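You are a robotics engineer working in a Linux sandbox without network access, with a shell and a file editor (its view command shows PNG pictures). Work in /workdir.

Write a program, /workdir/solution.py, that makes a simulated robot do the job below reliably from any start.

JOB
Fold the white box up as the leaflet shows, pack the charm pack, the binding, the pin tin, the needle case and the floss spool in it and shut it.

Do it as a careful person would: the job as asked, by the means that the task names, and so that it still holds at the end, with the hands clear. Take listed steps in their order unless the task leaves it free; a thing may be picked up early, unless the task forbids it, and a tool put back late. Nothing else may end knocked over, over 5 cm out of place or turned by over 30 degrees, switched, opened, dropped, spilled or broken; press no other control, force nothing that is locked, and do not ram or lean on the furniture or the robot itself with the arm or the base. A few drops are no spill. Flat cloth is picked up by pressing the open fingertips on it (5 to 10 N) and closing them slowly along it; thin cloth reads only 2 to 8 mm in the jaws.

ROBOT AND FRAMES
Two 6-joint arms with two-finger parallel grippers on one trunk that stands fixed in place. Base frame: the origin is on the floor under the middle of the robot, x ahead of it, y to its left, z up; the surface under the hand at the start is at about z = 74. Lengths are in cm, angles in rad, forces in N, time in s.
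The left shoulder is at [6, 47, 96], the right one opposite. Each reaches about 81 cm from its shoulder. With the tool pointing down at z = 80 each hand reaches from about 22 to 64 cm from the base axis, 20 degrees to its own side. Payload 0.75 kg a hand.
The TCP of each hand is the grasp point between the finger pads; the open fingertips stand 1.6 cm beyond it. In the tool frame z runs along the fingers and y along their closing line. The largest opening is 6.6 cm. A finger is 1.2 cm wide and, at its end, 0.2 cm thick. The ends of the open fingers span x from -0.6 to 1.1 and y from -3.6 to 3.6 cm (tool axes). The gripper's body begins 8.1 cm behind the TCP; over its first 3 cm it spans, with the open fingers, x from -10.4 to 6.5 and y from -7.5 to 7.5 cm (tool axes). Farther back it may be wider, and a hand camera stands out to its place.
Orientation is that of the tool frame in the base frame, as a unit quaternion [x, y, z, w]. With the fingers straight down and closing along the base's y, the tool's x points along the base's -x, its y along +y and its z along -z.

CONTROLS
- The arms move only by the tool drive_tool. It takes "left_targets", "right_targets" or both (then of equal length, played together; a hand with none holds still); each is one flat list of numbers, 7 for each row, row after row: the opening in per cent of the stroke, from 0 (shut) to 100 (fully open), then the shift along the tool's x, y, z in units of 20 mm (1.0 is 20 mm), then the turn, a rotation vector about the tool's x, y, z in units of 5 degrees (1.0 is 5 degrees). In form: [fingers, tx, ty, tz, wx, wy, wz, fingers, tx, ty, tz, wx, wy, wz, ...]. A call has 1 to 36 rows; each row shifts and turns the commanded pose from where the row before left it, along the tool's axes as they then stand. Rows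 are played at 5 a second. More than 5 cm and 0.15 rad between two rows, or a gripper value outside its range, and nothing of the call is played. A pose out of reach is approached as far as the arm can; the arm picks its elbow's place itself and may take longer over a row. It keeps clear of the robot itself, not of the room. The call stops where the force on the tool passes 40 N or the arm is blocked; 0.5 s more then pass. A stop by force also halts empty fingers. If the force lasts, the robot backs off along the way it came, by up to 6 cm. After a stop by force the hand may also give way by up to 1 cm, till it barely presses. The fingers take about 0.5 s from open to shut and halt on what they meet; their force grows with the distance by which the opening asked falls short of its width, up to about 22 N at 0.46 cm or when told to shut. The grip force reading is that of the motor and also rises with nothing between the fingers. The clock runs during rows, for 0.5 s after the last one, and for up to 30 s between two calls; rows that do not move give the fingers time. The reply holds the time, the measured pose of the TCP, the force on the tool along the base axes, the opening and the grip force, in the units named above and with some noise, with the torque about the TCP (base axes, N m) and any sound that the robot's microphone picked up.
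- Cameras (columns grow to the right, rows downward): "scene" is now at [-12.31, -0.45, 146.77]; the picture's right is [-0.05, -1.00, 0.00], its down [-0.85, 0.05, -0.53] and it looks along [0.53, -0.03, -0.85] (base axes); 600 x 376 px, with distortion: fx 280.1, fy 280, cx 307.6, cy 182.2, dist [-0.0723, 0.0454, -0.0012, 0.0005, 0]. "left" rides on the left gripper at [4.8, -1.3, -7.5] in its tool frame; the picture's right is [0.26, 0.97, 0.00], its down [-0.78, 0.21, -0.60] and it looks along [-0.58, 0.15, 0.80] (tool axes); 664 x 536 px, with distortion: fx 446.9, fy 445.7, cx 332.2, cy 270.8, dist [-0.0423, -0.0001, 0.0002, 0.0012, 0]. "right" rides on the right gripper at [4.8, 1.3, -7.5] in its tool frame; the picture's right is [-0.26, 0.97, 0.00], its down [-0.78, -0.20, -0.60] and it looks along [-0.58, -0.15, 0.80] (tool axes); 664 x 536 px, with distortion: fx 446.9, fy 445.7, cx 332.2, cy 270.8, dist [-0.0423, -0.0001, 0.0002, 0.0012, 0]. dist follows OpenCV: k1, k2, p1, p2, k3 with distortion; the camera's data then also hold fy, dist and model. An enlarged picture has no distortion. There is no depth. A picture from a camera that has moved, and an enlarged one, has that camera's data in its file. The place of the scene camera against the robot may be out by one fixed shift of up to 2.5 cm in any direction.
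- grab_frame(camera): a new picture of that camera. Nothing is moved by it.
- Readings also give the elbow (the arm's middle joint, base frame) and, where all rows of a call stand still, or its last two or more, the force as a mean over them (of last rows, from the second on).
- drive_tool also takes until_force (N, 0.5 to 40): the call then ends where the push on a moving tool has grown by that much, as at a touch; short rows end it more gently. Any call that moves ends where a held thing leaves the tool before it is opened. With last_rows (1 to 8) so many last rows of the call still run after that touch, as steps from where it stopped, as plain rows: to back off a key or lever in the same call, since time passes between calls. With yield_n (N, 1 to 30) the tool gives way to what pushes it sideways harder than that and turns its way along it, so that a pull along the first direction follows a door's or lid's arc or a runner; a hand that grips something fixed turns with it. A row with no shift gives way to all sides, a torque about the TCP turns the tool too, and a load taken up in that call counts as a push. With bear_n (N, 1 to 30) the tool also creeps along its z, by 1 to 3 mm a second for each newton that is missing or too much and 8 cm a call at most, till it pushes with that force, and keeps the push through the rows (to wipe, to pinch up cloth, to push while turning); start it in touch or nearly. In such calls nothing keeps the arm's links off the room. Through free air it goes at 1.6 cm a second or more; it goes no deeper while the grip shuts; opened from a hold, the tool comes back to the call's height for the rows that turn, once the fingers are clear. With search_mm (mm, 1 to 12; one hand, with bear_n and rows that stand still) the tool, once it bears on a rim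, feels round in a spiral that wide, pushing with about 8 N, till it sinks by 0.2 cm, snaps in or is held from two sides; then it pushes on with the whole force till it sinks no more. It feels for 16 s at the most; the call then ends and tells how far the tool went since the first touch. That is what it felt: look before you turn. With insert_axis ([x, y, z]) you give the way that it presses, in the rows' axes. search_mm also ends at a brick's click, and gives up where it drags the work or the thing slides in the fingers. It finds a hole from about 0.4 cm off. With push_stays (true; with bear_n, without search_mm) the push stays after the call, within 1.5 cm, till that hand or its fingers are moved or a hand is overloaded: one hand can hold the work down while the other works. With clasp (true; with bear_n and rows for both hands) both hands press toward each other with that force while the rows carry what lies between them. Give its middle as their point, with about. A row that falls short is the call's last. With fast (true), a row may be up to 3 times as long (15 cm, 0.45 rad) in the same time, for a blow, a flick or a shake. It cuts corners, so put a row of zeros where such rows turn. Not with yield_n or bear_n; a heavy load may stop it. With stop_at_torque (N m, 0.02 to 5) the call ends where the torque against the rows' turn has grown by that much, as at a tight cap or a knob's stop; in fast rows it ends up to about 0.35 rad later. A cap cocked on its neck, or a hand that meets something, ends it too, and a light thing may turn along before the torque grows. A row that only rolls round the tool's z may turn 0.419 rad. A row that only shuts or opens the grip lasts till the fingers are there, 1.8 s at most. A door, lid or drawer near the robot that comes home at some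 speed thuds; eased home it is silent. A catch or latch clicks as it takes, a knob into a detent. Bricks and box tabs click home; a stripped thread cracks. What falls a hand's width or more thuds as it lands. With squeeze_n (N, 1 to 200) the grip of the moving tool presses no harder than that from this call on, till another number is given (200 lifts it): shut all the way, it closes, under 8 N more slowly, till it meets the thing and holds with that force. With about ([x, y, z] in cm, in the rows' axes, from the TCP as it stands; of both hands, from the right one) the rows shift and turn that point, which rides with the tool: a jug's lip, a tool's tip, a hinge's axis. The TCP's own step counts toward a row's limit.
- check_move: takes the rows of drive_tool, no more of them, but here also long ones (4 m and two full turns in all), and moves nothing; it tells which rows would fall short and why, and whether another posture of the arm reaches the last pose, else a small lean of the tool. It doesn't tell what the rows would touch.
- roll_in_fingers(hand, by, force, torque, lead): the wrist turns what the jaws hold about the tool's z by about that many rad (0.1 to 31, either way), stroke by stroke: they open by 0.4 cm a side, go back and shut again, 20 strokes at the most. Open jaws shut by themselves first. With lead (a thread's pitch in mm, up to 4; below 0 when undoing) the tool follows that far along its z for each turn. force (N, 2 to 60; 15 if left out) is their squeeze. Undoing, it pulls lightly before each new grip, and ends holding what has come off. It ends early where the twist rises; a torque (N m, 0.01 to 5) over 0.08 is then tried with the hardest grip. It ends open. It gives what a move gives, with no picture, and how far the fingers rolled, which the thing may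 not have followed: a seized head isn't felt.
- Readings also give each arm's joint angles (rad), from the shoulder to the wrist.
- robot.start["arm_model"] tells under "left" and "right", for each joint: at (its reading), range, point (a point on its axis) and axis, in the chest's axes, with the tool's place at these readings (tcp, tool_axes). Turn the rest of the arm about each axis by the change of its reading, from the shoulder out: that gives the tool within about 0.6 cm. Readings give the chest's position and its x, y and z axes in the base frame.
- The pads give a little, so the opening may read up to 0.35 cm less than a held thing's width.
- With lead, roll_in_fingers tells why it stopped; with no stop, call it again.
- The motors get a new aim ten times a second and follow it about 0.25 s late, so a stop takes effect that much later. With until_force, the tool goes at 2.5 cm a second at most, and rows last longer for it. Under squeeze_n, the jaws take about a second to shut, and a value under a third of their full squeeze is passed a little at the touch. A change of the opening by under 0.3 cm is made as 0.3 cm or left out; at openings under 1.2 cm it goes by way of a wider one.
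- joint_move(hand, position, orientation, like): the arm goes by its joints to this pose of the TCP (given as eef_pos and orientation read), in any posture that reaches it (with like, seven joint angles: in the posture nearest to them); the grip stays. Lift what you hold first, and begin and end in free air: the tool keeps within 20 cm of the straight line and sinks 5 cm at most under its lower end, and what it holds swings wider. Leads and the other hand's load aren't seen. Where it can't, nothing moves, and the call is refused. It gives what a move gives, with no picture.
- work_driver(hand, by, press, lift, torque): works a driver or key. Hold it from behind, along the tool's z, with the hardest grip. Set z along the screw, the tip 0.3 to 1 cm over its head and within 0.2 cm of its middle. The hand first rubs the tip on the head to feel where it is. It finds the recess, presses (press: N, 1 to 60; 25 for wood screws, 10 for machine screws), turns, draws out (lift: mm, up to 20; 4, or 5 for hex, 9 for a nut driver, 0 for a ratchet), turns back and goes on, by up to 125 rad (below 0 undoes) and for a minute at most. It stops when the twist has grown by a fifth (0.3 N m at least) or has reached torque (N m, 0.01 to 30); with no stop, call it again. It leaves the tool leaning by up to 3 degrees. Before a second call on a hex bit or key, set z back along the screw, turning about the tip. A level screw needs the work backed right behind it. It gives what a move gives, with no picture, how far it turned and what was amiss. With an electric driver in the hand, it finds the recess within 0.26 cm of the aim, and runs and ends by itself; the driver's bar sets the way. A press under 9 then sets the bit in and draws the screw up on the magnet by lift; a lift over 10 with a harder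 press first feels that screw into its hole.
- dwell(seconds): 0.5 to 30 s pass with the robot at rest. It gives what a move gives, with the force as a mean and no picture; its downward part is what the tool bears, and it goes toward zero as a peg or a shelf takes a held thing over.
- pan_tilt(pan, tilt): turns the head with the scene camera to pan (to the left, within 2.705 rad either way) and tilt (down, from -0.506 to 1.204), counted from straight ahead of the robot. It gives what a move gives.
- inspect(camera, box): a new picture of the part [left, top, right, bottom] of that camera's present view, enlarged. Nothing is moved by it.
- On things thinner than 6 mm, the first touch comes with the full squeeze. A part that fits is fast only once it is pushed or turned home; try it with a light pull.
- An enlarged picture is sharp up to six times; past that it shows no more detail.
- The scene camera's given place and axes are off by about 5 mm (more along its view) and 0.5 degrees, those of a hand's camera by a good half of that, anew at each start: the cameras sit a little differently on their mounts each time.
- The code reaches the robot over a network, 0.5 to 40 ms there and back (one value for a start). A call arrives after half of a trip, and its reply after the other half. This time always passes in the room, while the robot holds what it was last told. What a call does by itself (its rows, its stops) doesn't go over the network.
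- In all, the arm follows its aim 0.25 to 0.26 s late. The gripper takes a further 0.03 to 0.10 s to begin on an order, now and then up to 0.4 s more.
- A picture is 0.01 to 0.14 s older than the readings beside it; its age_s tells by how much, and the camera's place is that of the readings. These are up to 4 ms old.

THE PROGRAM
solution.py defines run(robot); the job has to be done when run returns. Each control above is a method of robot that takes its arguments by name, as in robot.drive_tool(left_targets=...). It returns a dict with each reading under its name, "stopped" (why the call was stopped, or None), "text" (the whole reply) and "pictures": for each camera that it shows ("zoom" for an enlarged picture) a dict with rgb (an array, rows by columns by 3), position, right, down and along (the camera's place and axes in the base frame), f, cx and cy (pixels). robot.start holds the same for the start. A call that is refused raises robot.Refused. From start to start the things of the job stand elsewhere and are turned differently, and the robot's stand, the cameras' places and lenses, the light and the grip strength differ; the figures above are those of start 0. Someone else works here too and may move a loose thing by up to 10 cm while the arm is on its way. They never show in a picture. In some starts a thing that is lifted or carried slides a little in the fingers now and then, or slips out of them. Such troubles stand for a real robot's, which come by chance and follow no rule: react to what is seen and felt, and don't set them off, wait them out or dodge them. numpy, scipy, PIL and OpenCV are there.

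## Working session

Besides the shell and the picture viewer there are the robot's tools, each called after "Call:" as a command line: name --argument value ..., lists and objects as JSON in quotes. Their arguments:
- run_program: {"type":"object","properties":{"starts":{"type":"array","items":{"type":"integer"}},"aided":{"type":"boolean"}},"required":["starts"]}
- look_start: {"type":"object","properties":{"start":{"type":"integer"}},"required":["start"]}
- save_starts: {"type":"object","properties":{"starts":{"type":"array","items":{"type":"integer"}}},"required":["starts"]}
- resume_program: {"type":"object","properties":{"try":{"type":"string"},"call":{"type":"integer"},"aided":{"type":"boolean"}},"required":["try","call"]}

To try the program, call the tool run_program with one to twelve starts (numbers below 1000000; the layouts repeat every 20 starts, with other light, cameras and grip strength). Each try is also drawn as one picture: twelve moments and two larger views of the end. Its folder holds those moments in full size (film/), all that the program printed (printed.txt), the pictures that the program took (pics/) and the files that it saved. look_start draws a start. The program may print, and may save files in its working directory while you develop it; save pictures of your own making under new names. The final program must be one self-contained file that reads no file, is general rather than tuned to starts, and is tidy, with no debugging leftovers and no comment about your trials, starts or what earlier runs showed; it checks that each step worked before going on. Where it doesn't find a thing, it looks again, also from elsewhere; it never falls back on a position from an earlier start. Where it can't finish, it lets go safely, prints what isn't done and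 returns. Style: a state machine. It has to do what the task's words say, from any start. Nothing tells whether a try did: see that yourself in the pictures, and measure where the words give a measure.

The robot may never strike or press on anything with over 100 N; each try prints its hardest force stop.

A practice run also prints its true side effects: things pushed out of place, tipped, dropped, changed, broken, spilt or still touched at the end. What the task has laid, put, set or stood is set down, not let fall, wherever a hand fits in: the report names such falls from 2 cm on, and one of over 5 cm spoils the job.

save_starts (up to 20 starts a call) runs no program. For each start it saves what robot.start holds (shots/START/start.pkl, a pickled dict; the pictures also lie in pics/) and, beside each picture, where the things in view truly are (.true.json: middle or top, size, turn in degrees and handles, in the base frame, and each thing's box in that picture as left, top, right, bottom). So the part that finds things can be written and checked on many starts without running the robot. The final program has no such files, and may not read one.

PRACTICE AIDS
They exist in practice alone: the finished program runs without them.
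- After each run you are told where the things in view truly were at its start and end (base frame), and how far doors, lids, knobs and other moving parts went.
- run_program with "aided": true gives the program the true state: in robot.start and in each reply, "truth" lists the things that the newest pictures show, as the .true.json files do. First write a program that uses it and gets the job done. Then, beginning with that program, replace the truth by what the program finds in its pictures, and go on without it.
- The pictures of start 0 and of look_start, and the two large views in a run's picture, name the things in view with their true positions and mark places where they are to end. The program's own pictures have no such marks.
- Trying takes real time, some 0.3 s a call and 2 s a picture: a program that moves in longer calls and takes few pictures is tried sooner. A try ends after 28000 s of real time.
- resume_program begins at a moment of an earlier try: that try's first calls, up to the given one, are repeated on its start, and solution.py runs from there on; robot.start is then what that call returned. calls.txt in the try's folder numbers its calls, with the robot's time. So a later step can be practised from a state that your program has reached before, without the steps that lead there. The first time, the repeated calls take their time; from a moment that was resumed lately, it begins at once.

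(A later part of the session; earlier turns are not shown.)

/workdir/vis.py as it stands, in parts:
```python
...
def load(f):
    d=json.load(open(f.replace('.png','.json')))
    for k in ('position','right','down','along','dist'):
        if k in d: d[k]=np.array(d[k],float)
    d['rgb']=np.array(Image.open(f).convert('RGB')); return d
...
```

```bash
cd /workdir && for r in 050 051 052 053 054 055 056 057 058; do echo "=== $r"; cat runs/${r}_start0/solution.py | tail -n +3; done; cat runs/038_start0/printed.txt | cut -c1-170 | head -90
```

```text
=== 050
def run(robot):
    b=Rig(robot,resume=588); L,R=b.L,b.R; b.look(55,(0,15,0)); b.rebox()
    R.g=0
    f=pick(b,L,(0,32.6,0),V)
    t0=b.ang['Bw']+b.ang['Lid']
    def P(t,off=0):
        l=np.interp(t,[50,120,170],[40,15,0]); a=np.interp(t,[0,20,70,118,180],[0,12,44,75,90])
        return rear_at(lid_point(t,18.14,-0.15-off,a)-1.8*lid_ray(max(t,50)),l,f)
    p,Q,w=P(t0,0.8); L.fly((p+4*V+8*UP,Q,w)); L.fly([(p+4*V,Q,w),(p,Q,w)],'under')
    for t in range(20,131,10):
        L.go([P(x) for x in np.linspace(t-10,t,4)[1:]]); b.look(40,(-5,10,5)); T=b.T
        print(t,L.F.round(),L.w,'Lid',b.ang['Lid'],'Bw',b.ang['Bw'],'Tk',b.ang['Tk'],'LB',b.ang['LB'],'RB',b.ang['RB'],'tilt',T['white box']['tilt'],'hinge',(b.Rb.T@(T['white box lid']['pivot']-b.c)).round(1))
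    print('MARK',b.n)
=== 051
def run(robot):
    b=Rig(robot,resume=588); L,R=b.L,b.R; b.look(55,(0,15,0)); b.rebox()
    R.g=0
    f=pick(b,L,(0,32.6,0),V)
    t0=bw(b)+b.ang['Lid']
    def P(t,off=0):
        l=np.interp(t,[50,120,170],[40,15,0]); a=np.interp(t,[0,20,70,118,180],[0,12,44,75,90])
        return rear_at(lid_point(t,18.14,-0.15-off,a)-1.8*lid_ray(max(t,50)),l,f)
    p,Q,w=P(t0,0.8); L.fly((p+4*V+8*UP,Q,w)); L.fly([(p+4*V,Q,w),(p,Q,w)],'under')
    for t in range(20,131,10):
        L.go([P(x) for x in np.linspace(t-10,t,4)[1:]]); b.look(40,(-5,10,5)); T=b.T
        print(t,L.F.round(),L.w,'Lid',b.ang['Lid'],'Bw',bw(b),'Tk',b.ang['Tk'],'LB',b.ang['LB'],'RB',b.ang.get('RB'),'tilt',T['white box']['tilt'],'hinge',(b.Rb.T@(T['white box lid']['pivot']-b.c)).round(1))
    print('MARK',b.n)
=== 052
def run(robot):
    b=Rig(robot,resume=629); L,R=b.L,b.R; b.look(55,(0,15,0)); b.rebox()
    R.g=0
    f=pick(b,L,(0,32.6,0),V)
    def show(t):
        b.look(40,(0,0,5)); print(t,L.pose()[0].round(1),L.F.round(),L.w,'Bw',bw(b),b.truth())
    for w in (5,4,3): L.go(ridge_pose(126,f,w)); show(w)
    let_go(b,R); R.fly(((-5,-30,14),tool(0,20,90))); show('free')
    ts=[126,135,145,155,162,166,169,172,175]
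    for a,c in zip(ts[:-1],ts[1:]):
        r=L.go([ridge_pose(t,f) for t in np.linspace(a,c,5)[1:]]); show(c)
        if r['stopped'] or L.F[2]>18: return
    print('MARK',b.n)
    for t in (175,178,180): L.go(ridge_pose(t,f,5)); show(t)
    p,Q,w=ridge_pose(180,f,5); L.go([(p,Q,w,-10*UP)]*5,'press'); b.call('dwell',seconds=3); show('pressed')
    print('MARK',b.n)
    L.go((p+0.5*UP,Q,w)); show('ease'); L.fly((p+15*UP+10*V,Q,w)); show('off'); b.rebox()
=== 053
def run(robot):
    b=Rig(robot,resume=629); L,R=b.L,b.R; b.look(55,(0,15,0)); b.rebox()
    R.g=0
    f=pick(b,L,(0,32.6,0),V)
    def show(t):
        b.look(40,(0,0,5)); print(t,L.pose()[0].round(1),L.F.round(),L.w,'Bw',bw(b),b.truth())
    for w in (5,4,3): L.go(ridge_pose(126,f,w))
    let_go(b,R); R.fly(((-5,-30,14),tool(0,20,90))); show('free'); b.rebox()
    ts=[126,135,145,155,162,166,169,172,175]
    w=3
    for a,c in zip(ts[:-1],ts[1:]):
        r=L.go([ridge_pose(t,f,w,back=0.3) for t in np.linspace(a,c,5)[1:]]); show(c)
        while 150<c<165 and b.ang['Tk']<102 and w>1.5:
            w-=0.35; L.go(ridge_pose(c,f,w,back=0.3)); show(w)
        if r['stopped'] or L.F[2]>18: return
    print('MARK',b.n)
    p,Q,w=ridge_pose(175,f,w); L.go([(p,Q,w),(p,Q,w)]); show('x')
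    tip=p+Q[:,1]*f*w/2
    for t in (175,178,180): L.go(ridge_pose(t,f,5)); show(t)
    p,Q,w=ridge_pose(180,f,5); L.go([(p,Q,w,-10*UP)]*5,'press'); b.call('dwell',seconds=3); show('pressed')
    print('MARK',b.n)
    L.go((p+0.5*UP,Q,w)); show('ease'); L.fly((p+15*UP+10*V,Q,w)); show('off'); b.rebox()
    b.call('dwell',seconds=20); show('later')
=== 054
def run(robot):
    b=Rig(robot,resume=563); L,R=b.L,b.R; b.look(55,(0,15,0)); b.rebox()
    carry(b,R,(-4,-9.3,2.5),frame(V,[0.25,0,-1])@rot('z',0),(34.5,12),-17)
    hold_front(b,R,-3,10); b.look(55,(0,15,0)); b.rebox()
    f=pick(b,L,(0,32.6,0),V)
    for i in range(3):
        b.look(50,(0,25,0))
        stroke(b,L,(0,32.6,0),V,f,3.9,b.ang['Tk'],170,v=1,hold=12,Nf=32)
        L.fly(((0,40,16),L.pose()[1])); b.look(50,(0,25,0)); b.rebox()
        print('MARK',b.n)
        if b.ang['Tk']>99: break
=== 055
def run(robot):
    b=Rig(robot,resume=605); L,R=b.L,b.R; b.look(55,(0,15,0)); b.rebox()
    R.g=0
    def show(t):
        b.look(45,(0,3,5)); print(t,L.pose()[0].round(1),L.F.round(),L.w,'Bw',bw(b),b.truth())
    lift_by_wing(b,L); b.look(55,(0,15,0)); b.rebox()
    print('MARK',b.n)
    f=pick(b,L,(0,32.6,0),V)
    t0=bw(b)+b.ang['Lid']
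    def P(t,off=0):
        l=np.interp(t,[50,120,170],[40,15,0]); a=np.interp(t,[0,20,70,118,180],[0,12,44,75,90])
        return rear_at(lid_point(t,18.14,-0.15-off,a)-1.8*lid_ray(max(t,50)),l,f)
    p,Q,w=P(t0,0.8); L.fly((p+4*V+8*UP,Q,w)); L.fly([(p+4*V,Q,w),(p,Q,w)],'under')
    L.go([P(x) for x in np.linspace(t0,105,20)[1:]]); show(105)
    print('MARK',b.n)
    p,Q=R.pose(); R.fly([(p,Q,2),(p,Q,3),(p,Q,3),(p+3.5*UP,Q,3),(p+4*UP-12*V,Q,3)]); show('free')
    R.fly(((-5,-30,14),tool(0,20,90))); b.rebox()
    L.go([P(x) for x in np.linspace(105,120,5)[1:]]); show(120)
    ts=[120,126,135,145,155,162,166,169,172,175]
    w=4
    for a,c in zip(ts[:-1],ts[1:]):
        r=L.go([ridge_pose(t,f,w,back=0.3) for t in np.linspace(a,c,5)[1:]]); show(c)
        if r['stopped'] or L.F[2]>18: return
    print('MARK',b.n)
    for t in (175,178,180): L.go(ridge_pose(t,f,5)); show(t)
    p,Q,w=ridge_pose(180,f,5); L.go([(p,Q,w,-10*UP)]*5,'press'); b.call('dwell',seconds=3); show('pressed')
    print('MARK',b.n)
    L.go((p+0.5*UP,Q,w)); show('ease'); L.fly((p+15*UP+10*V,Q,w)); show('off'); b.rebox()
    b.call('dwell',seconds=20); show('later')
=== 056
def run(robot):
    b=Rig(robot,resume=694); L,R=b.L,b.R; b.look(55,(0,15,0)); b.rebox()
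    def show(t):
        b.look(45,(0,3,5)); print(t,L.pose()[0].round(1),L.F.round(),L.w,'Bw',bw(b),b.truth())
    f=pick(b,L,(0,32.6,0),V)
    for t in (170,160,150): L.go([ridge_pose(x,f,4) for x in (t+6,t+3,t)]); show(t)
    b.rebox()
    Q=frame(U,[0,sind(35),-cosd(35)])
    if Q[1,0]<0: Q=Q@rot('z',180)
    print(roll_margin(b,R,[((7,-9.3,5.3),Q)]))
    p=np.array([7.5,-9.35,5.2])
    R.fly((p+[0,-8,7],Q,0)); R.settle((p+[0,0,1],Q,0)); R.go([(p,Q,0),(p,Q,0,-12*UP)],'pin',step=0.5); show('pinned')
    print('MARK',b.n)
    for t in (155,160,163): L.go([ridge_pose(x,f,4) for x in (t-2,t)]); show(t)
    w=4
    while b.ang['Tk']<99 and w>0.5:
        w-=0.35; L.go(ridge_pose(163,f,w)); show(w)
    for t in (166,169,172,175):
        r=L.go([ridge_pose(x,f,w) for x in (t-1.5,t)]); show(t)
        if r['stopped'] or L.F[2]>14: return
    print('MARK',b.n)
    p,Q=R.pose(); R.fly([(p+0.5*UP,Q),(p+[0,-10,6],Q)])
    for t in (175,178,180): L.go(ridge_pose(t,f,5)); show(t)
    p,Q,w=ridge_pose(180,f,5); L.go([(p,Q,w,-10*UP)]*5,'press'); b.call('dwell',seconds=10); show('pressed')
    print('MARK',b.n)
    L.go((p+0.5*UP,Q,w)); show('ease'); L.fly((p+4*UP,Q,w)); show('off'); b.rebox()
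    b.call('dwell',seconds=20); show('later')
=== 057
def run(robot):
    b=Rig(robot,resume=703); L,R=b.L,b.R; b.look(55,(0,15,0)); b.rebox()
    def show(t):
        b.look(45,(0,3,5)); print(t,L.pose()[0].round(1),L.F.round(),L.w,'R',R.pose()[0].round(1),R.F.round(),'Bw',bw(b),b.truth())
    f=pick(b,L,(0,32.6,0),V)
    p,Q=L.pose(); L.fly([(p+[0,8,4],Q,6.6),(p+[0,18,2],Q,6.6)]); show('rest'); b.rebox()
    Q=frame(U,[0,sind(30),-cosd(30)])
    if Q[1,0]>0: Q=Q@rot('z',180)
    print(roll_margin(b,R,[((0,-9.3,2.3),Q)]))
    p=np.array([0,-10.6,2.5])
    R.fly((p+[0,-2,7],Q,0)); R.settle((p,Q,0),'stop')
    def P(t,off=0):
        a=np.interp(t,[103,130,150,165],[51,76,87,90])
        return front_at(lid_at(a,t-a,4.5,-0.35-off),42,f)
    p,Ql,w=P(103,1); L.fly((p+[0,4,4],Ql,w)); L.settle((p,Ql,w))
    for a,c in ((103,120),(120,135),(135,145),(145,152),(152,157)):
        L.go([P(t) for t in np.linspace(a,c,5)[1:]]); show(c)
    print('MARK',b.n)
=== 058
def run(robot):
    b=Rig(robot,resume=703); L,R=b.L,b.R; b.look(55,(0,15,0)); b.rebox()
    def show(t):
        b.look(45,(0,3,5)); print(t,L.pose()[0].round(1),L.F.round(),L.w,'R',R.pose()[0].round(1),R.F.round(),'Bw',bw(b),b.truth())
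    f=pick(b,L,(0,32.6,0),V)
    p,Q=L.pose(); L.fly([(p+[0,1,4],Q,6.6),(p+[0,3,9],Q,6.6),(p+[0,22,8],Q,6.6)]); show('rest'); b.rebox(); print('MARK',b.n)
    if b.T['white box']['tilt']>1: return
    Q=frame(U,[0,sind(30),-cosd(30)])
    if Q[1,0]>0: Q=Q@rot('z',180)
    print(roll_margin(b,R,[((0,-9.3,2.3),Q)]))
    p=np.array([0,-10.6,2.5])
    R.fly((p+[0,-2,7],Q,0)); R.settle((p,Q,0),'stop')
    def P(t,off=0):
        a=np.interp(t,[103,130,150,165],[51,76,87,90])
        return front_at(lid_at(a,t-a,4.5,-0.35-off),42,f)
    p,Ql,w=P(103,1); L.fly((p+[0,4,4],Ql,w)); L.settle((p,Ql,w))
    for a,c in ((103,120),(120,135),(135,145),(145,152),(152,157)):
        r=L.go([P(t) for t in np.linspace(a,c,5)[1:]]); show(c)
        if r['stopped']: return
    print('MARK',b.n)
box [37.4 20. ] -3.7 Iw=9 LF=-18 Rs=84 Ls=89
[166] close l p=[ 7.1  2.1 -0.2] e=[ 0.07 -0.01  0.04] [ 0.2 -0.5 -0.7] F=[ 5 -4 14] w=4.85 g=6.4 | box[0.2 0.  0.1] yaw0 tilt0 Rs=90 LB=-19
[167] roll13 l p=[6.4 2.3 0.4] e=[-0.03  0.16  0.06] [-0.5  0.6  1.3] F=[ 9 -2 14] w=4.16 g=5.7 | box[-0.2  0.1  0.1] yaw1 tilt0 Rs=124
[168] roll25 l p=[6.  2.3 0.7] e=[0.04 0.21 0.12] [-1.5  0.7  3.7] F=[ 9 -3 16] w=3.37 g=5.7 | box[-0.2  0.1  0.1] yaw1 tilt0 RF=-3 Rs=136 RB=-3
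[169] roll38 l p=[5.8 2.3 0.9] e=[0.17 0.22 0.12] [-3.6  1.7  4.5] F=[ 4  3 30] w=2.87 g=3.1 | box[-0.2  0.1  0.1] yaw1 tilt0 RF=-10 Rs=140 RB=-10
   r 3.08 th 144.0
[170] pivot l p=[5.  2.4 1. ] e=[-0.43 -0.1  -0.25] [-0.8  1.2  2.2] F=[-1  2 26] w=3.04 g=4.6 | box[-1.1  0.4  0.1] yaw-0 tilt0 RF=-6 RB=-6
[171] press l p=[4.9 2.4 0.9] e=[-0.47 -0.08 -0.2 ] [-0.9  1.7  2.4] F=[ 3  0 25] w=3.04 g=4.7 | box[-1.1  0.4  0.1] yaw-0 tilt0 RF=-16 Rs=144 RB=-16
[172] press l p=[4.8 2.4 0.9] e=[-0.45 -0.1  -0.13] [-0.9  1.7  2.4] F=[ 9 -2 28] w=3.04 g=4.3 | box[-1.1  0.4  0.1] yaw0 tilt0 RF=-22 Rs=146 RB=-23
[173] press l p=[4.8 2.4 0.8] e=[-0.45 -0.08 -0.13] [-0.9  1.7  2.4] F=[ 8 -3 29] w=3.04 g=3.9 | box[-1.1  0.4  0.1] yaw0 tilt0 RF=-27 Rs=148 RB=-28
[174] press l p=[4.7 2.4 0.8] e=[-0.47 -0.07 -0.12] [-0.9  1.7  2.4] F=[ 8 -2 29] w=3.04 g=4.2 | box[-1.1  0.4  0.1] yaw-0 tilt0 RF=-30 Rs=149 RB=-30
[175] press l p=[4.7 2.4 0.7] e=[-0.47 -0.07 -0.15] [-1.   1.4  2.2] F=[ 9 -3 30] w=3.0 g=3.9 | box[-1.1  0.4  0.1] yaw-0 tilt0 RF=-37 Rs=151 RB=-37
[176] press l p=[4.6 2.4 0.7] e=[-0.52 -0.06 -0.19] [-1.   1.4  2.1] F=[ 8 -3 27] w=3.04 g=5.2 | box[-1.2  0.4  0.1] yaw-0 tilt0 RF=-44 Rs=153 RB=-45
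[177] press l p=[4.6 2.4 0.5] e=[-0.53 -0.06 -0.23] [-0.9  1.6  2.2] F=[ 7 -2 27] w=3.04 g=4.5 | box[-1.2  0.4  0.1] yaw-0 tilt0 RF=-55 Rs=156 RB=-56
[178] held l p=[4.4 2.4 0.3] e=[-0.69 -0.06 -0.43] [-0.7  1.7  2.1] F=[ 6 -1 26] w=3.04 g=4.8 | box[-1.2  0.4  0.1] yaw-0 tilt0 RF=-76 Rs=162 RB=-76
   STOP stopped in row 5 (left hand): the force on the tool passed its limit at 47 N (the readings
[179] back l p=[4.3 2.4 0.8] e=[-0.71 -0.11  0.71] [-2.4 10.6  4.9] F=[-1  0  3] w=2.87 g=0.5 | box[-1.2  0.4  0.1] yaw-0 tilt0 RF=-52 Rs=150 RB=-52
   d 4.67 trim 10 drift [-1.56 -0.01  0.06] box [36.1 20.5] -3.7 Iw=9 RF=-42 LF=-18 Rs=96 Ls=89 RB=-42 LB=-19
MARK 182
[192] ear l p=[-6.8 -5.4  3.3] e=[ 0.13 -0.03  0.05] [ 0.3 -0.2 -0.3] F=[-2  8  1] w=0.2 g=22.2 | Wt=2 Fw=-2 RF=-42 LF=148 Rs=96 RB=-42
box [36.  20.5] -3.5 Iw=9 Wt=1 Fw=-1 RF=-42 LF=86 Rs=96 Ls=89 RB=-42 LB=-19
[206] ear l p=[ 6.9 -5.2  2.8] e=[-0.03  0.18 -0.31] [0.5 0.2 0.4] F=[-9  6  0] w=0.2 g=21.8 | box[0.3 0.  0.3] yaw-0 tilt1 Wt=3 Fw=-4 RF=147 LF=86 Rs=88 Bw=1
box [36.3 20.5] -3.8 Iw=9 Wt=2 RF=86 LF=86 Rs=88 Ls=88 RB=-42 LB=-19
box [36.3 20.4] -3.7 Iw=9 Wt=1 RF=86 LF=86 Rs=88 Ls=88 RB=-42 LB=-19
MARK 218
[221] under r p=[  0.3 -16.4   2.2] e=[ 0.31 -0.18  0.15] [-0.5  0.3 -0.4] F=[-2 -8  1] w=6.6 g=0.0 | Iw=11 Wt=1 Fw=1 RF=86 Bw=0
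[222] lift r p=[  0.5 -12.5   8.3] e=[ 0.53 -0.42 -0.24] [-0.6  0.2 -0.7] F=[ -7 -14   2] w=6.6 g=0.1 | Iw=24 Wt=10 Fw=35
[223] lift r p=[ 0.8 -4.6  9.1] e=[ 0.81 -0.24  0.24] [-0.5 -0.4 -0.9] F=[ -7 -15   4] w=6.6 g=0.0 | Iw=28 Wt=18 Fw=91 RF=90 LF=90
[225] off r p=[  1.1 -18.7  12.6] e=[ 0.33 -0.11 -0.46] [-0.4  0.5 -0.5] F=[ 8 10 -3] w=6.6 g=0.1 | Iw=12 Wt=7 Fw=50 RF=86
[229] drag l p=[-2.  -3.1 -0.1] e=[-0.02 -0.11 -0.04] [ 0.5 -0.1 -1.1] F=[-5  3 20] w=6.6 g=0.1 | box[-2.  -8.4  0.1] yaw-2 tilt0 Wt=7 Fw=46
box [33.8 12.1] -5.6 Iw=12 Wt=7 Fw=46 RF=85 LF=90 Rs=88 Ls=88 RB=-42 LB=-19
MARK 231
[234] up r p=[  0.2 -13.6   6.9] e=[ 0.17 -0.13 -0.05] [-0.1  0.2  0.1] F=[-5 -8  4] w=6.6 g=0.0 | Iw=13 Wt=9 Fw=77 RF=88 LF=88
[235] roll r p=[  0.3 -11.2   5.9] e=[ 0.29 -0.13  0.03] [-0.   0.1 -0.1] F=[ -4 -11   4] w=6.57 g=0.0 | Iw=20 Wt=15 Fw=90 RF=90 LF=90
[236] roll r p=[ 0.4 -8.9  4.8] e=[0.37 0.   0.25] [-0.  -0.1 -0.2] F=[ -4 -12   5] w=4.88 g=0.1 | Iw=26 Wt=54
[237] roll r p=[ 0.4 -7.9  3.8] e=[0.41 0.07 0.45] [ 0.3 -0.5 -0.3] F=[ -4 -11   6] w=3.8 g=0.1 | Iw=25 Wt=82 Rs=89 Ls=89
   STOP stopped in row 6 (right hand): the held thing left the tool; the commanded pose is now the
[238] roll r p=[ 0.6 -8.4  2.6] e=[0.58 0.1  0.66] [-0.2 -1.  -0.3] F=[ 1 -1  4] w=2.24 g=8.4 | Iw=50 Wt=98 Rs=90 Ls=90
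[239] roll r p=[ 0.6 -8.7  2.6] e=[0.6  0.66 1.22] [ 1.9 -0.8 -0.4] F=[ 7 13  5] w=1.75 g=22.0 | Iw=62 Wt=97 Fw=89
[240] squeeze r p=[ 0.6 -8.7  2.6] e=[0.59 0.65 1.23] [ 1.9 -0.8 -0.4] F=[ 6 11  3] w=1.72 g=22.1 | 
[243] off r p=[ 0.6 -8.6  9.2] e=[ 0.01  0.06 -0.39] [-0.2 -0.  -0.1] F=[ 0  1 -4] w=3.07 g=0.1 | Iw=32 Wt=55 Fw=52 RF=87 LF=87
box [33.8 12.2] -5.6 Iw=32 Wt=55 Fw=52 RF=87 LF=87 Rs=90 Ls=90 RB=-42 LB=-19
MARK 245
```

```bash
cd /workdir && cut -c1-200 runs/056_start0/printed.txt | head -30; echo; cut -c1-200 runs/059_start0/printed.txt | head -50; echo; cut -c1-200 runs/039_start0/printed.txt | head -22;  cut -c1-200 runs/042_start0/printed.txt | head -22; cat runs/004_start0/pics/006_zoom.json; python3 - <<'E'
import json,numpy as np
for s in range(20):
    T={t['name']:t for t in json.load(open(f'shots/{s}/pics/000_scene.true.json'))['things']}
    b=T['white box']; bd=[t for n,t in T.items() if 'board' in n]
    print(s,b['centre'][:2],b['yaw'],[(t['centre'][:2],t['yaw']) for t in bd])
E
```

```text
box [33.4 11.4] -6.3 Tk=29 Wt=80 Fw=91 Iw=99 LF=90 Lid=87 Rs=89 LW=101 Ls=89
170 [-1.  -8.2  4.7] [  9. -13.  -2.] 3.99 Bw 90 box[-1.4  0.9  0.1] yaw-1 tilt0 Tk=39 Fw=90 Bw=90
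160 [-1.3 -7.6  7.6] [  8. -12.  -2.] 3.99 Bw 86 box[-1.5  0.9  0.1] yaw-1 tilt0 Tk=54 Lid=82 Bw=86 RW=89
150 [-1.1 -6.4 10.6] [  7. -10.  -1.] 3.99 Bw 85 box[-1.5  0.9  0.1] yaw-1 tilt0 Lid=73 Bw=85
box [32.  12.5] -7.5 Tk=54 Wt=80 Fw=90 Iw=99 LF=90 Lid=73 Rs=89 LW=101 Ls=89 Bw=85 RW=89
1.1088466364684089
[711] pin r p=[ 7.1 -9.7  4.8] e=[-0.36 -0.37 -0.37] [-1.3 -1.6  2. ] F=[ 0 -1 13] w=0.0 g=17.8 | box[-0.   0.1  0.3] yaw1 tilt1 Tk=61
pinned [ 0.5 -7.3 10.7] [ 8. -8. -1.] 3.99 Bw 87 box[-0.   0.1  0.3] yaw1 tilt1 Bw=87
MARK 713
155 [-1.2 -7.1  9.7] [-6.  9.  1.] 3.99 Bw 87 box[-0.1  0.1  0.3] yaw1 tilt1 Tk=62 Lid=75
160 [-1.  -7.4  8.8] [-9. 14. 10.] 4.16 Bw 86 box[-0.1  0.1  0.1] yaw1 tilt0 Tk=58 Lid=77
163 [-1.  -7.6  8.2] [-9. 13. 14.] 4.16 Bw 87 box[-0.1  0.1  0.1] yaw1 tilt0 Tk=56 Lid=79
3.65 [-1.  -7.5  8.2] [ 4. -6.  9.] 3.99 Bw 87 box[-0.1  0.1  0.1] yaw1 tilt0 Tk=58
3.3 [-1.  -7.5  8. ] [ 3. -3.  4.] 3.5 Bw 87 box[-0.2 -0.   0.1] yaw1 tilt0 Tk=63 Lid=80
2.9499999999999997 [-1.  -7.4  7.8] [ 3. -4. -0.] 3.0 Bw 86 box[-0.2  0.1  0.1] yaw1 tilt0 Tk=64 Lid=81 Bw=86
2.5999999999999996 [-1.2 -7.3  7.6] [ 5. -8. -0.] 2.61 Bw 87 box[-0.3  0.4  0.1] yaw1 tilt0 Lid=82 Bw=87
2.2499999999999996 [-1.3 -7.   7.3] [ 5. -8. -2.] 2.31 Bw 86 box[-0.4  0.7  0.1] yaw0 tilt0 Lid=83
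1.8999999999999995 [-1.3 -6.9  7.2] [  7. -11.  -3.] 1.91 Bw 86 box[-0.4  1.   0.1] yaw0 tilt0 Lid=84
1.5499999999999994 [-1.3 -6.7  7.2] [  7. -12.  -3.] 1.52 Bw 86 box[-0.4  1.2  0.1] yaw0 tilt0 
1.1999999999999993 [-1.3 -6.6  7.3] [  6. -12.  -3.] 1.22 Bw 86 box[-0.4  1.4  0.1] yaw0 tilt0 
0.8499999999999993 [-1.3 -6.4  7.4] [  7. -12.  -2.] 0.86 Bw 86 box[-0.3  1.7  0.1] yaw0 tilt0 
0.49999999999999933 [-1.3 -6.2  7.4] [ 3. -6. -3.] 0.56 Bw 87 box[-0.4  2.   0.1] yaw0 tilt0 Bw=87
166 [-1.1 -6.4  6.9] [-6.  9.  2.] 0.53 Bw 89 box[-0.3  2.   0.1] yaw0 tilt0 Tk=64 Bw=89
169 [-1.1 -6.7  6.4] [-6. 11.  5.] 0.56 Bw 90 box[-0.2  1.9  0.1] yaw0 tilt0 Tk=59 Bw=90
172 [-1.  -7.1  6. ] [-6.  8.  8.] 0.56 Bw 90 box[-0.2  1.7  0.1] yaw1 tilt0 Tk=53 Lid=85
175 [-0.9 -7.4  5.5] [-4.  8. 13.] 0.56 Bw 90 box[-0.2  1.5  0.1] yaw1 tilt0 Tk=42 Lid=86
MARK 764
   STOP stopped in row 6 (right hand): the force on the tool passed its limit at 40 N (the reading
175 [ -1.5 -10.9   6. ] [-11.  28.   1.] 5.02 Bw 51 box[0.2 1.9 0.1] yaw2 tilt0 Tk=70 Lid=52 Bw=51 LB=87
178 [ -1.4 -11.1   5.7] [-10.  27.   6.] 5.02 Bw 51 box[0.2 1.9 0.1] yaw2 tilt0 

box [33.7 13.8] -6.5 Fw=90 Wt=80 Iw=99 Bw=84 LF=90 LB=89 RB=89 Lid=67 Tk=67 LW=101
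[ 0.  -9.3  9.7] [0.1 8.6 4.4] [-4.  1.  6.] 6.6 R [ -0.  -10.    2.5] [-3. -5.  2.] Bw 84 Lid=72 LW=101
[ 0.  -9.6  8.7] [0.2 8.6 4.2] [-5.  2.  6.] 6.6 R [ -0.  -10.    2.5] [-2. -6.  2.] Bw 85 Bw=85 Lid=74
[ 0.  -9.7  7.8] [0.2 8.5 4. ] [-4.  2.  6.] 6.6 R [ -0.  -10.    2.5] [-2. -4.  2.] Bw 85 Lid=76
[ 0.  -9.8  7. ] [0.2 8.5 3.8] [-5.  1.  6.] 6.6 R [ -0.  -10.    2.5] [-2. -4.  3.] Bw 85 Lid=79
[ 0.  -9.9  6.5] [0.2 8.5 3.6] [-5.  0.  6.] 6.6 R [ -0.  -10.    2.5] [-1. -4.  1.] Bw 85 Lid=80
[ 0.  -9.9  5.9] [0.3 8.5 3.6] [-3.  0.  5.] 6.6 R [ 0.1 -8.9  7.8] [ -5. -11.   2.] Bw 86 Bw=86 Lid=81 Tk=68
[ 0.  -9.5  5.6] [0.4 8.5 3.6] [-4.  0.  4.] 6.6 R [ 0.2 -8.7  7.7] [ -5. -13.   2.] Bw 86 Tk=76
[ 0.  -9.3  5.3] [0.4 8.6 3.6] [-4.  2.  5.] 6.6 R [ 0.4 -8.4  7.8] [ -5. -13.   3.] Bw 86 box[0.2 0.2 0.1] yaw-0 tilt0 Tk=79
[ 0.  -9.3  5.4] [0.5 8.7 3.5] [-4.  2.  5.] 6.6 R [ 0.5 -8.3  7.7] [ -5. -15.   4.] Bw 86 box[0.3 0.4 0.1] yaw-0 tilt0 
[ 0.  -9.3  5.4] [0.5 8.7 3.6] [-3.  4.  6.] 6.6 R [ 0.6 -8.1  7.8] [ -6. -18.   4.] Bw 86 box[0.2 0.5 0.1] yaw-0 tilt0 
[ 0.  -9.3  5.4] [0.6 8.9 3.6] [-5.  4.  6.] 6.57 R [ 0.8 -8.   7.7] [ -6. -19.   6.] Bw 86 box[0.3 0.6 0.1] yaw-0 tilt0 
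[ 0.  -9.3  5.3] [0.6 9.  3.6] [-4.  7.  6.] 6.57 R [ 1.  -7.9  7.7] [ -5. -21.   5.] Bw 86 box[0.4 0.8 0.1] yaw-0 tilt0 
[ 0.  -9.1  5.6] [0.7 9.1 3.6] [-3.  7.  7.] 6.57 R [ 1.3 -7.8  7.6] [ -7. -24.   6.] Bw 85 box[0.4 0.9 0.1] yaw-0 tilt0 Fw=90 Bw=85 Tk=80
[ 0.  -9.1  5.3] [0.7 9.2 3.6] [-3.  8.  8.] 6.57 R [ 1.5 -7.6  7.6] [ -6. -24.   7.] Bw 86 box[0.5 1.1 0.1] yaw-0 tilt0 Bw=86 Tk=82
[ 0.  -9.   5.3] [0.8 9.3 3.6] [-5.  9.  9.] 6.57 R [ 1.7 -7.5  7.4] [ -6. -26.   6.] Bw 86 box[0.6 1.2 0.1] yaw-0 tilt0 Tk=84
[ 0.  -8.2  4.1] [0.8 9.2 3.5] [-4.  6.  5.] 6.6 R [ 1.  -6.6  7.4] [ -5. -17.   3.] Bw 84 box[0.7 1.6 0.6] yaw1 tilt3 Fw=90 Bw=84 Lid=86 Tk=92
MARK 783
[ 0.  -8.3  3.8] [0.8 9.2 3.4] [-4.  7.  7.] 6.6 R [ 0.9 -6.6  7.1] [ -5. -16.   4.] Bw 84 box[0.7 1.7 0.8] yaw1 tilt4 Lid=88 Tk=90
MARK 787
right off [0.5 8.6 3.3] [-2.  2.  3.] 6.6 R [ 0.4 -7.5 12. ] [ 2.  0. -5.] Bw 87 box[0.6 1.1 0.1] yaw2 tilt0 Bw=87
7.5 [0.5 8.6 3.3] [-2.  1.  4.] 6.6 R [ 0.2 -7.3  7.5] [1. 1. 4.] Bw 87 box[0.6 1.1 0.1] yaw2 tilt0 
6.5 [0.5 8.6 3.3] [-2. -0.  4.] 6.6 R [ 0.1 -7.3  6.6] [0. 1. 3.] Bw 87 box[0.6 1.1 0.1] yaw2 tilt0 
5.5 [0.5 8.6 3.3] [-2.  2.  3.] 6.6 R [ 0.1 -7.3  5.6] [-0. -2.  5.] Bw 87 box[0.6 1.1 0.1] yaw2 tilt0 Lid=91 Tk=88
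5.0 [0.5 8.7 3.3] [-2.  3.  3.] 6.6 R [ 0.2 -7.2  5.6] [-0. -4.  8.] Bw 87 box[0.6 1.2 0.1] yaw1 tilt0 
4.6 [0.6 8.7 3.3] [-1.  3.  4.] 6.6 R [ 0.2 -7.1  5.6] [-3. -6. 13.] Bw 88 box[0.7 1.3 0.1] yaw2 tilt0 Fw=91 Bw=88
left off [ 0.1 14.5  9.3] [ 3. -1. -5.] 6.6 R [ 0.2 -7.   5.6] [-2. -7. 10.] Bw 87 box[0.7 1.3 0.1] yaw1 tilt0 Bw=87
MARK 811
5.2 [ 0.1 14.6  9.3] [ 2. -1. -6.] 6.6 R [ 0.2 -7.1  5.6] [ 0. -1. -0.] Bw 88 box[0.7 1.3 0.2] yaw1 tilt1 Fw=90 Bw=88
5.8 [ 0.1 14.6  9.3] [ 3. -0. -5.] 6.6 R [ 0.  -7.3  5.6] [ 0.  2. -5.] Bw 88 box[0.7 1.2 0.1] yaw1 tilt0 
6.6 [ 0.1 14.6  9.3] [ 3. -1. -6.] 6.6 R [ 0.1 -7.3  6.1] [-0.  0. -5.] Bw 88 box[0.7 1.2 0.1] yaw1 tilt0 
8 [ 0.1 14.5  9.3] [ 3. -1. -6.] 6.6 R [ 0.1 -7.4  7.6] [ 1.  1. -6.] Bw 88 box[0.7 1.2 0.1] yaw1 tilt0 
11 [ 0.1 14.6  9.4] [ 3. -1. -5.] 6.6 R [ 0.2 -7.3 10.5] [ 1. -1. -6.] Bw 88 box[0.7 1.2 0.1] yaw1 tilt0 
later [ 0.2 14.6  9.5] [ 2. -1. -4.] 6.6 R [ 0.2 -7.1 11.1] [ 2.  4. -4.] Bw 88 box[0.7 1.2 0.1] yaw1 tilt0 

box [33.8 12.1] -5.6 Iw=12 Ls=88 Wt=7 Rs=88 LB=-19 RF=85 Fw=46 RB=-42 LF=86
[235] pin l p=[-0.2  5.3 -0.1] e=[-0.   -0.01 -0.  ] [ 0.4 -0.3 -0.3] F=[-3 -1 27] w=6.6 g=0.0 | LF=86
[239] up r p=[ -5.8 -12.6   7.6] e=[-0.87  0.62  0.17] [1.2 0.3 0. ] F=[-3 -9  2] w=6.6 g=0.1 | Iw=14 Wt=9 RF=89 Fw=81 LF=89
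[240] roll r p=[ -5.8 -10.5   5.9] e=[-0.9   0.22 -0.26] [-0.3  0.1  1.2] F=[-1 -8  6] w=6.6 g=0.1 | Iw=27 Wt=20 RF=90 Fw=90 LF=90
[241] roll r p=[-5.8 -8.8  3.7] e=[-0.95 -0.16 -0.8 ] [-0.7  0.3  1. ] F=[ -3 -10   5] w=5.54 g=0.0 | Iw=30 Ls=88 Wt=71
[242] roll r p=[-5.9 -7.9  2.1] e=[-0.97 -0.15 -0.87] [-1. -0.  1.] F=[-2 -8  7] w=4.22 g=0.4 | Ls=90 Wt=98 Rs=90
[243] roll r p=[-5.8 -8.2  1.2] e=[-0.9  -0.23 -0.89] [-1.2  0.2  1.1] F=[-3 -7  5] w=3.63 g=1.1 | Iw=47
[244] roll r p=[-5.8 -8.4  0.9] e=[-0.87 -0.08 -0.56] [-0.8 -0.1  0.9] F=[-4 -8  6] w=2.81 g=1.3 | Iw=58
[245] roll r p=[-5.8 -8.4  1. ] e=[-0.87  0.37 -0.1 ] [0.1 0.1 0.8] F=[-4 -7  4] w=2.38 g=18.0 | Iw=63 Wt=96 Fw=89
[246] roll r p=[-5.8 -8.7  1.1] e=[-0.86  0.6   0.25] [ 0.6 -0.4  1. ] F=[-1  9 -2] w=1.82 g=21.6 | Iw=87 Wt=80
[247] squeeze r p=[-5.7 -9.   1.1] e=[-0.85  0.33  0.28] [-0.  -0.4  1.1] F=[ 1 10  1] w=1.29 g=14.5 | Iw=103 Wt=71 Fw=89
[248] squeeze r p=[-5.7 -9.2  1.1] e=[-0.83  0.11  0.26] [-0.6 -0.3  1.1] F=[-2  6  2] w=0.86 g=22.2 | Iw=109
[249] squeeze r p=[-5.7 -9.2  1.1] e=[-0.82  0.12  0.26] [-0.5 -0.3  1.1] F=[-1  5  1] w=0.82 g=22.3 | 
[252] off r p=[-5.5 -9.5  7.3] e=[ 0.18 -0.25 -0.76] [-0.9  0.  -0.2] F=[ 1  1 -5] w=3.04 g=0.0 | Iw=108 Wt=70
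box [33.8 12.1] -5.5 Iw=108 Ls=90 Wt=70 Rs=90 LB=-19 RF=90 Fw=90 RB=-42 LF=90
MARK 254
box [33.8 12.1] -5.5 LF=90 Iw=109 Fw=90 Wt=71 Ls=90 Rs=90 LB=-19
0 0.82 [-1.  5.  1.] [-5.71 -9.18  1.11] 90.0 70.8 109.3 89.6
0 0.82 [-3.  6.  1.] [-5.71 -9.18  1.11] 90.0 70.8 109.3 89.6
-2 0.86 [-5. -8.  2.] [-5.69 -9.19  1.1 ] 90.3 72.5 107.7 89.8
-4 0.89 [ -6. -12.   4.] [-5.7  -9.22  1.1 ] 90.4 74.6 105.7 89.9
-6 0.92 [ -6. -12.   3.] [-5.69 -9.24  1.08] 90.5 77.4 103.0 90.0
   TEXT heard: click, click
-8 1.02 [ -6. -15.   3.] [-5.62 -9.25  1.04] 90.5 79.6 100.9 90.0
8 0.92 [ 1. 12.  7.] [-5.6  -9.23  1.02] 90.5 79.6 100.9 90.0
16 0.92 [ 2. 13. 12.] [-5.6  -9.23  1.02] 90.5 79.6 100.9 89.9
24 0.92 [-1.  4. 20.] [-5.59 -9.23  1.01] 90.5 79.6 100.9 89.9
back 0.86 [ 3. 17. -3.] [-5.61 -9.19  1.  ] 89.6 79.6 100.8 89.6
open 3.04 [ 3. 10. -3.] [-4.48 -9.99  0.77] 89.5 79.4 99.6 89.6
up 3.04 [ 1.  1. -5.] [-5.94 -9.18  7.66] 89.5 79.4 99.6 89.6
 1.344, 1.255]
right_elbow: [16.51, -23.0, 111.69]
right joints allow a turn about the tool's z of: [1.745, -4.189]
chest position: [-0.02, -0.01, 95.99]
chest axes: [[1.0, 0.0, 0.0003], [0.0, 1.0, 0.0002], [-0.0003, -0.0002, 1.0]]
head pan, tilt: [-0.054, 1.012]
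stops so far: 4, the hardest at 47 N
{"position": [-12.31, -0.45, 146.77], "right": [-0.0543, -0.9985, 0.0], "down": [-0.8469, 0.046, -0.5297], "along": [0.5289, -0.0287, -0.8482], "f": 1135.7, "cx": 883.4, "cy": 261.4, "age_s": 0.025}0 [43.1, 22.2] -6.0 []
1 [42.2, 22.7] -7.0 [([43.0, -11.0], -95.0)]
2 [42.6, 18.3] -7.0 [([45.0, -11.4], -81.0)]
3 [41.9, 22.9] 24.0 [([44.0, -12.2], -87.0)]
4 [43.8, 21.2] 20.0 [([41.6, -12.5], -90.0)]
5 [41.9, 21.8] 20.0 [([43.1, -10.8], -90.0)]
6 [44.7, 20.9] 0.0 [([42.6, -11.5], -90.0)]
7 [43.0, 21.7] 7.0 [([43.1, -12.0], -89.0)]
8 [45.5, 19.2] -12.0 [([42.8, -12.4], -88.0)]
9 [42.2, 22.7] 17.0 [([42.8, -11.7], -85.0)]
10 [46.5, 22.2] -7.0 [([42.2, -12.1], -95.0)]
11 [44.2, 22.6] 12.0 [([44.6, -11.8], -83.0)]
12 [42.2, 21.7] 14.0 []
13 [41.8, 20.5] -9.0 [([41.6, -12.5], -90.0)]
14 [45.5, 19.2] -7.0 [([39.8, -12.2], -94.0)]
15 [42.1, 21.2] 12.0 [([42.8, -12.4], -85.0)]
16 [41.7, 22.3] 0.0 [([41.6, -12.5], -90.0)]
17 [44.8, 18.5] 5.0 [([41.9, -12.0], -88.0)]
18 [41.8, 19.7] -11.0 [([42.0, -12.0], -90.0)]
19 [42.2, 18.9] 16.0 [([43.2, -12.4], -95.0)]
```

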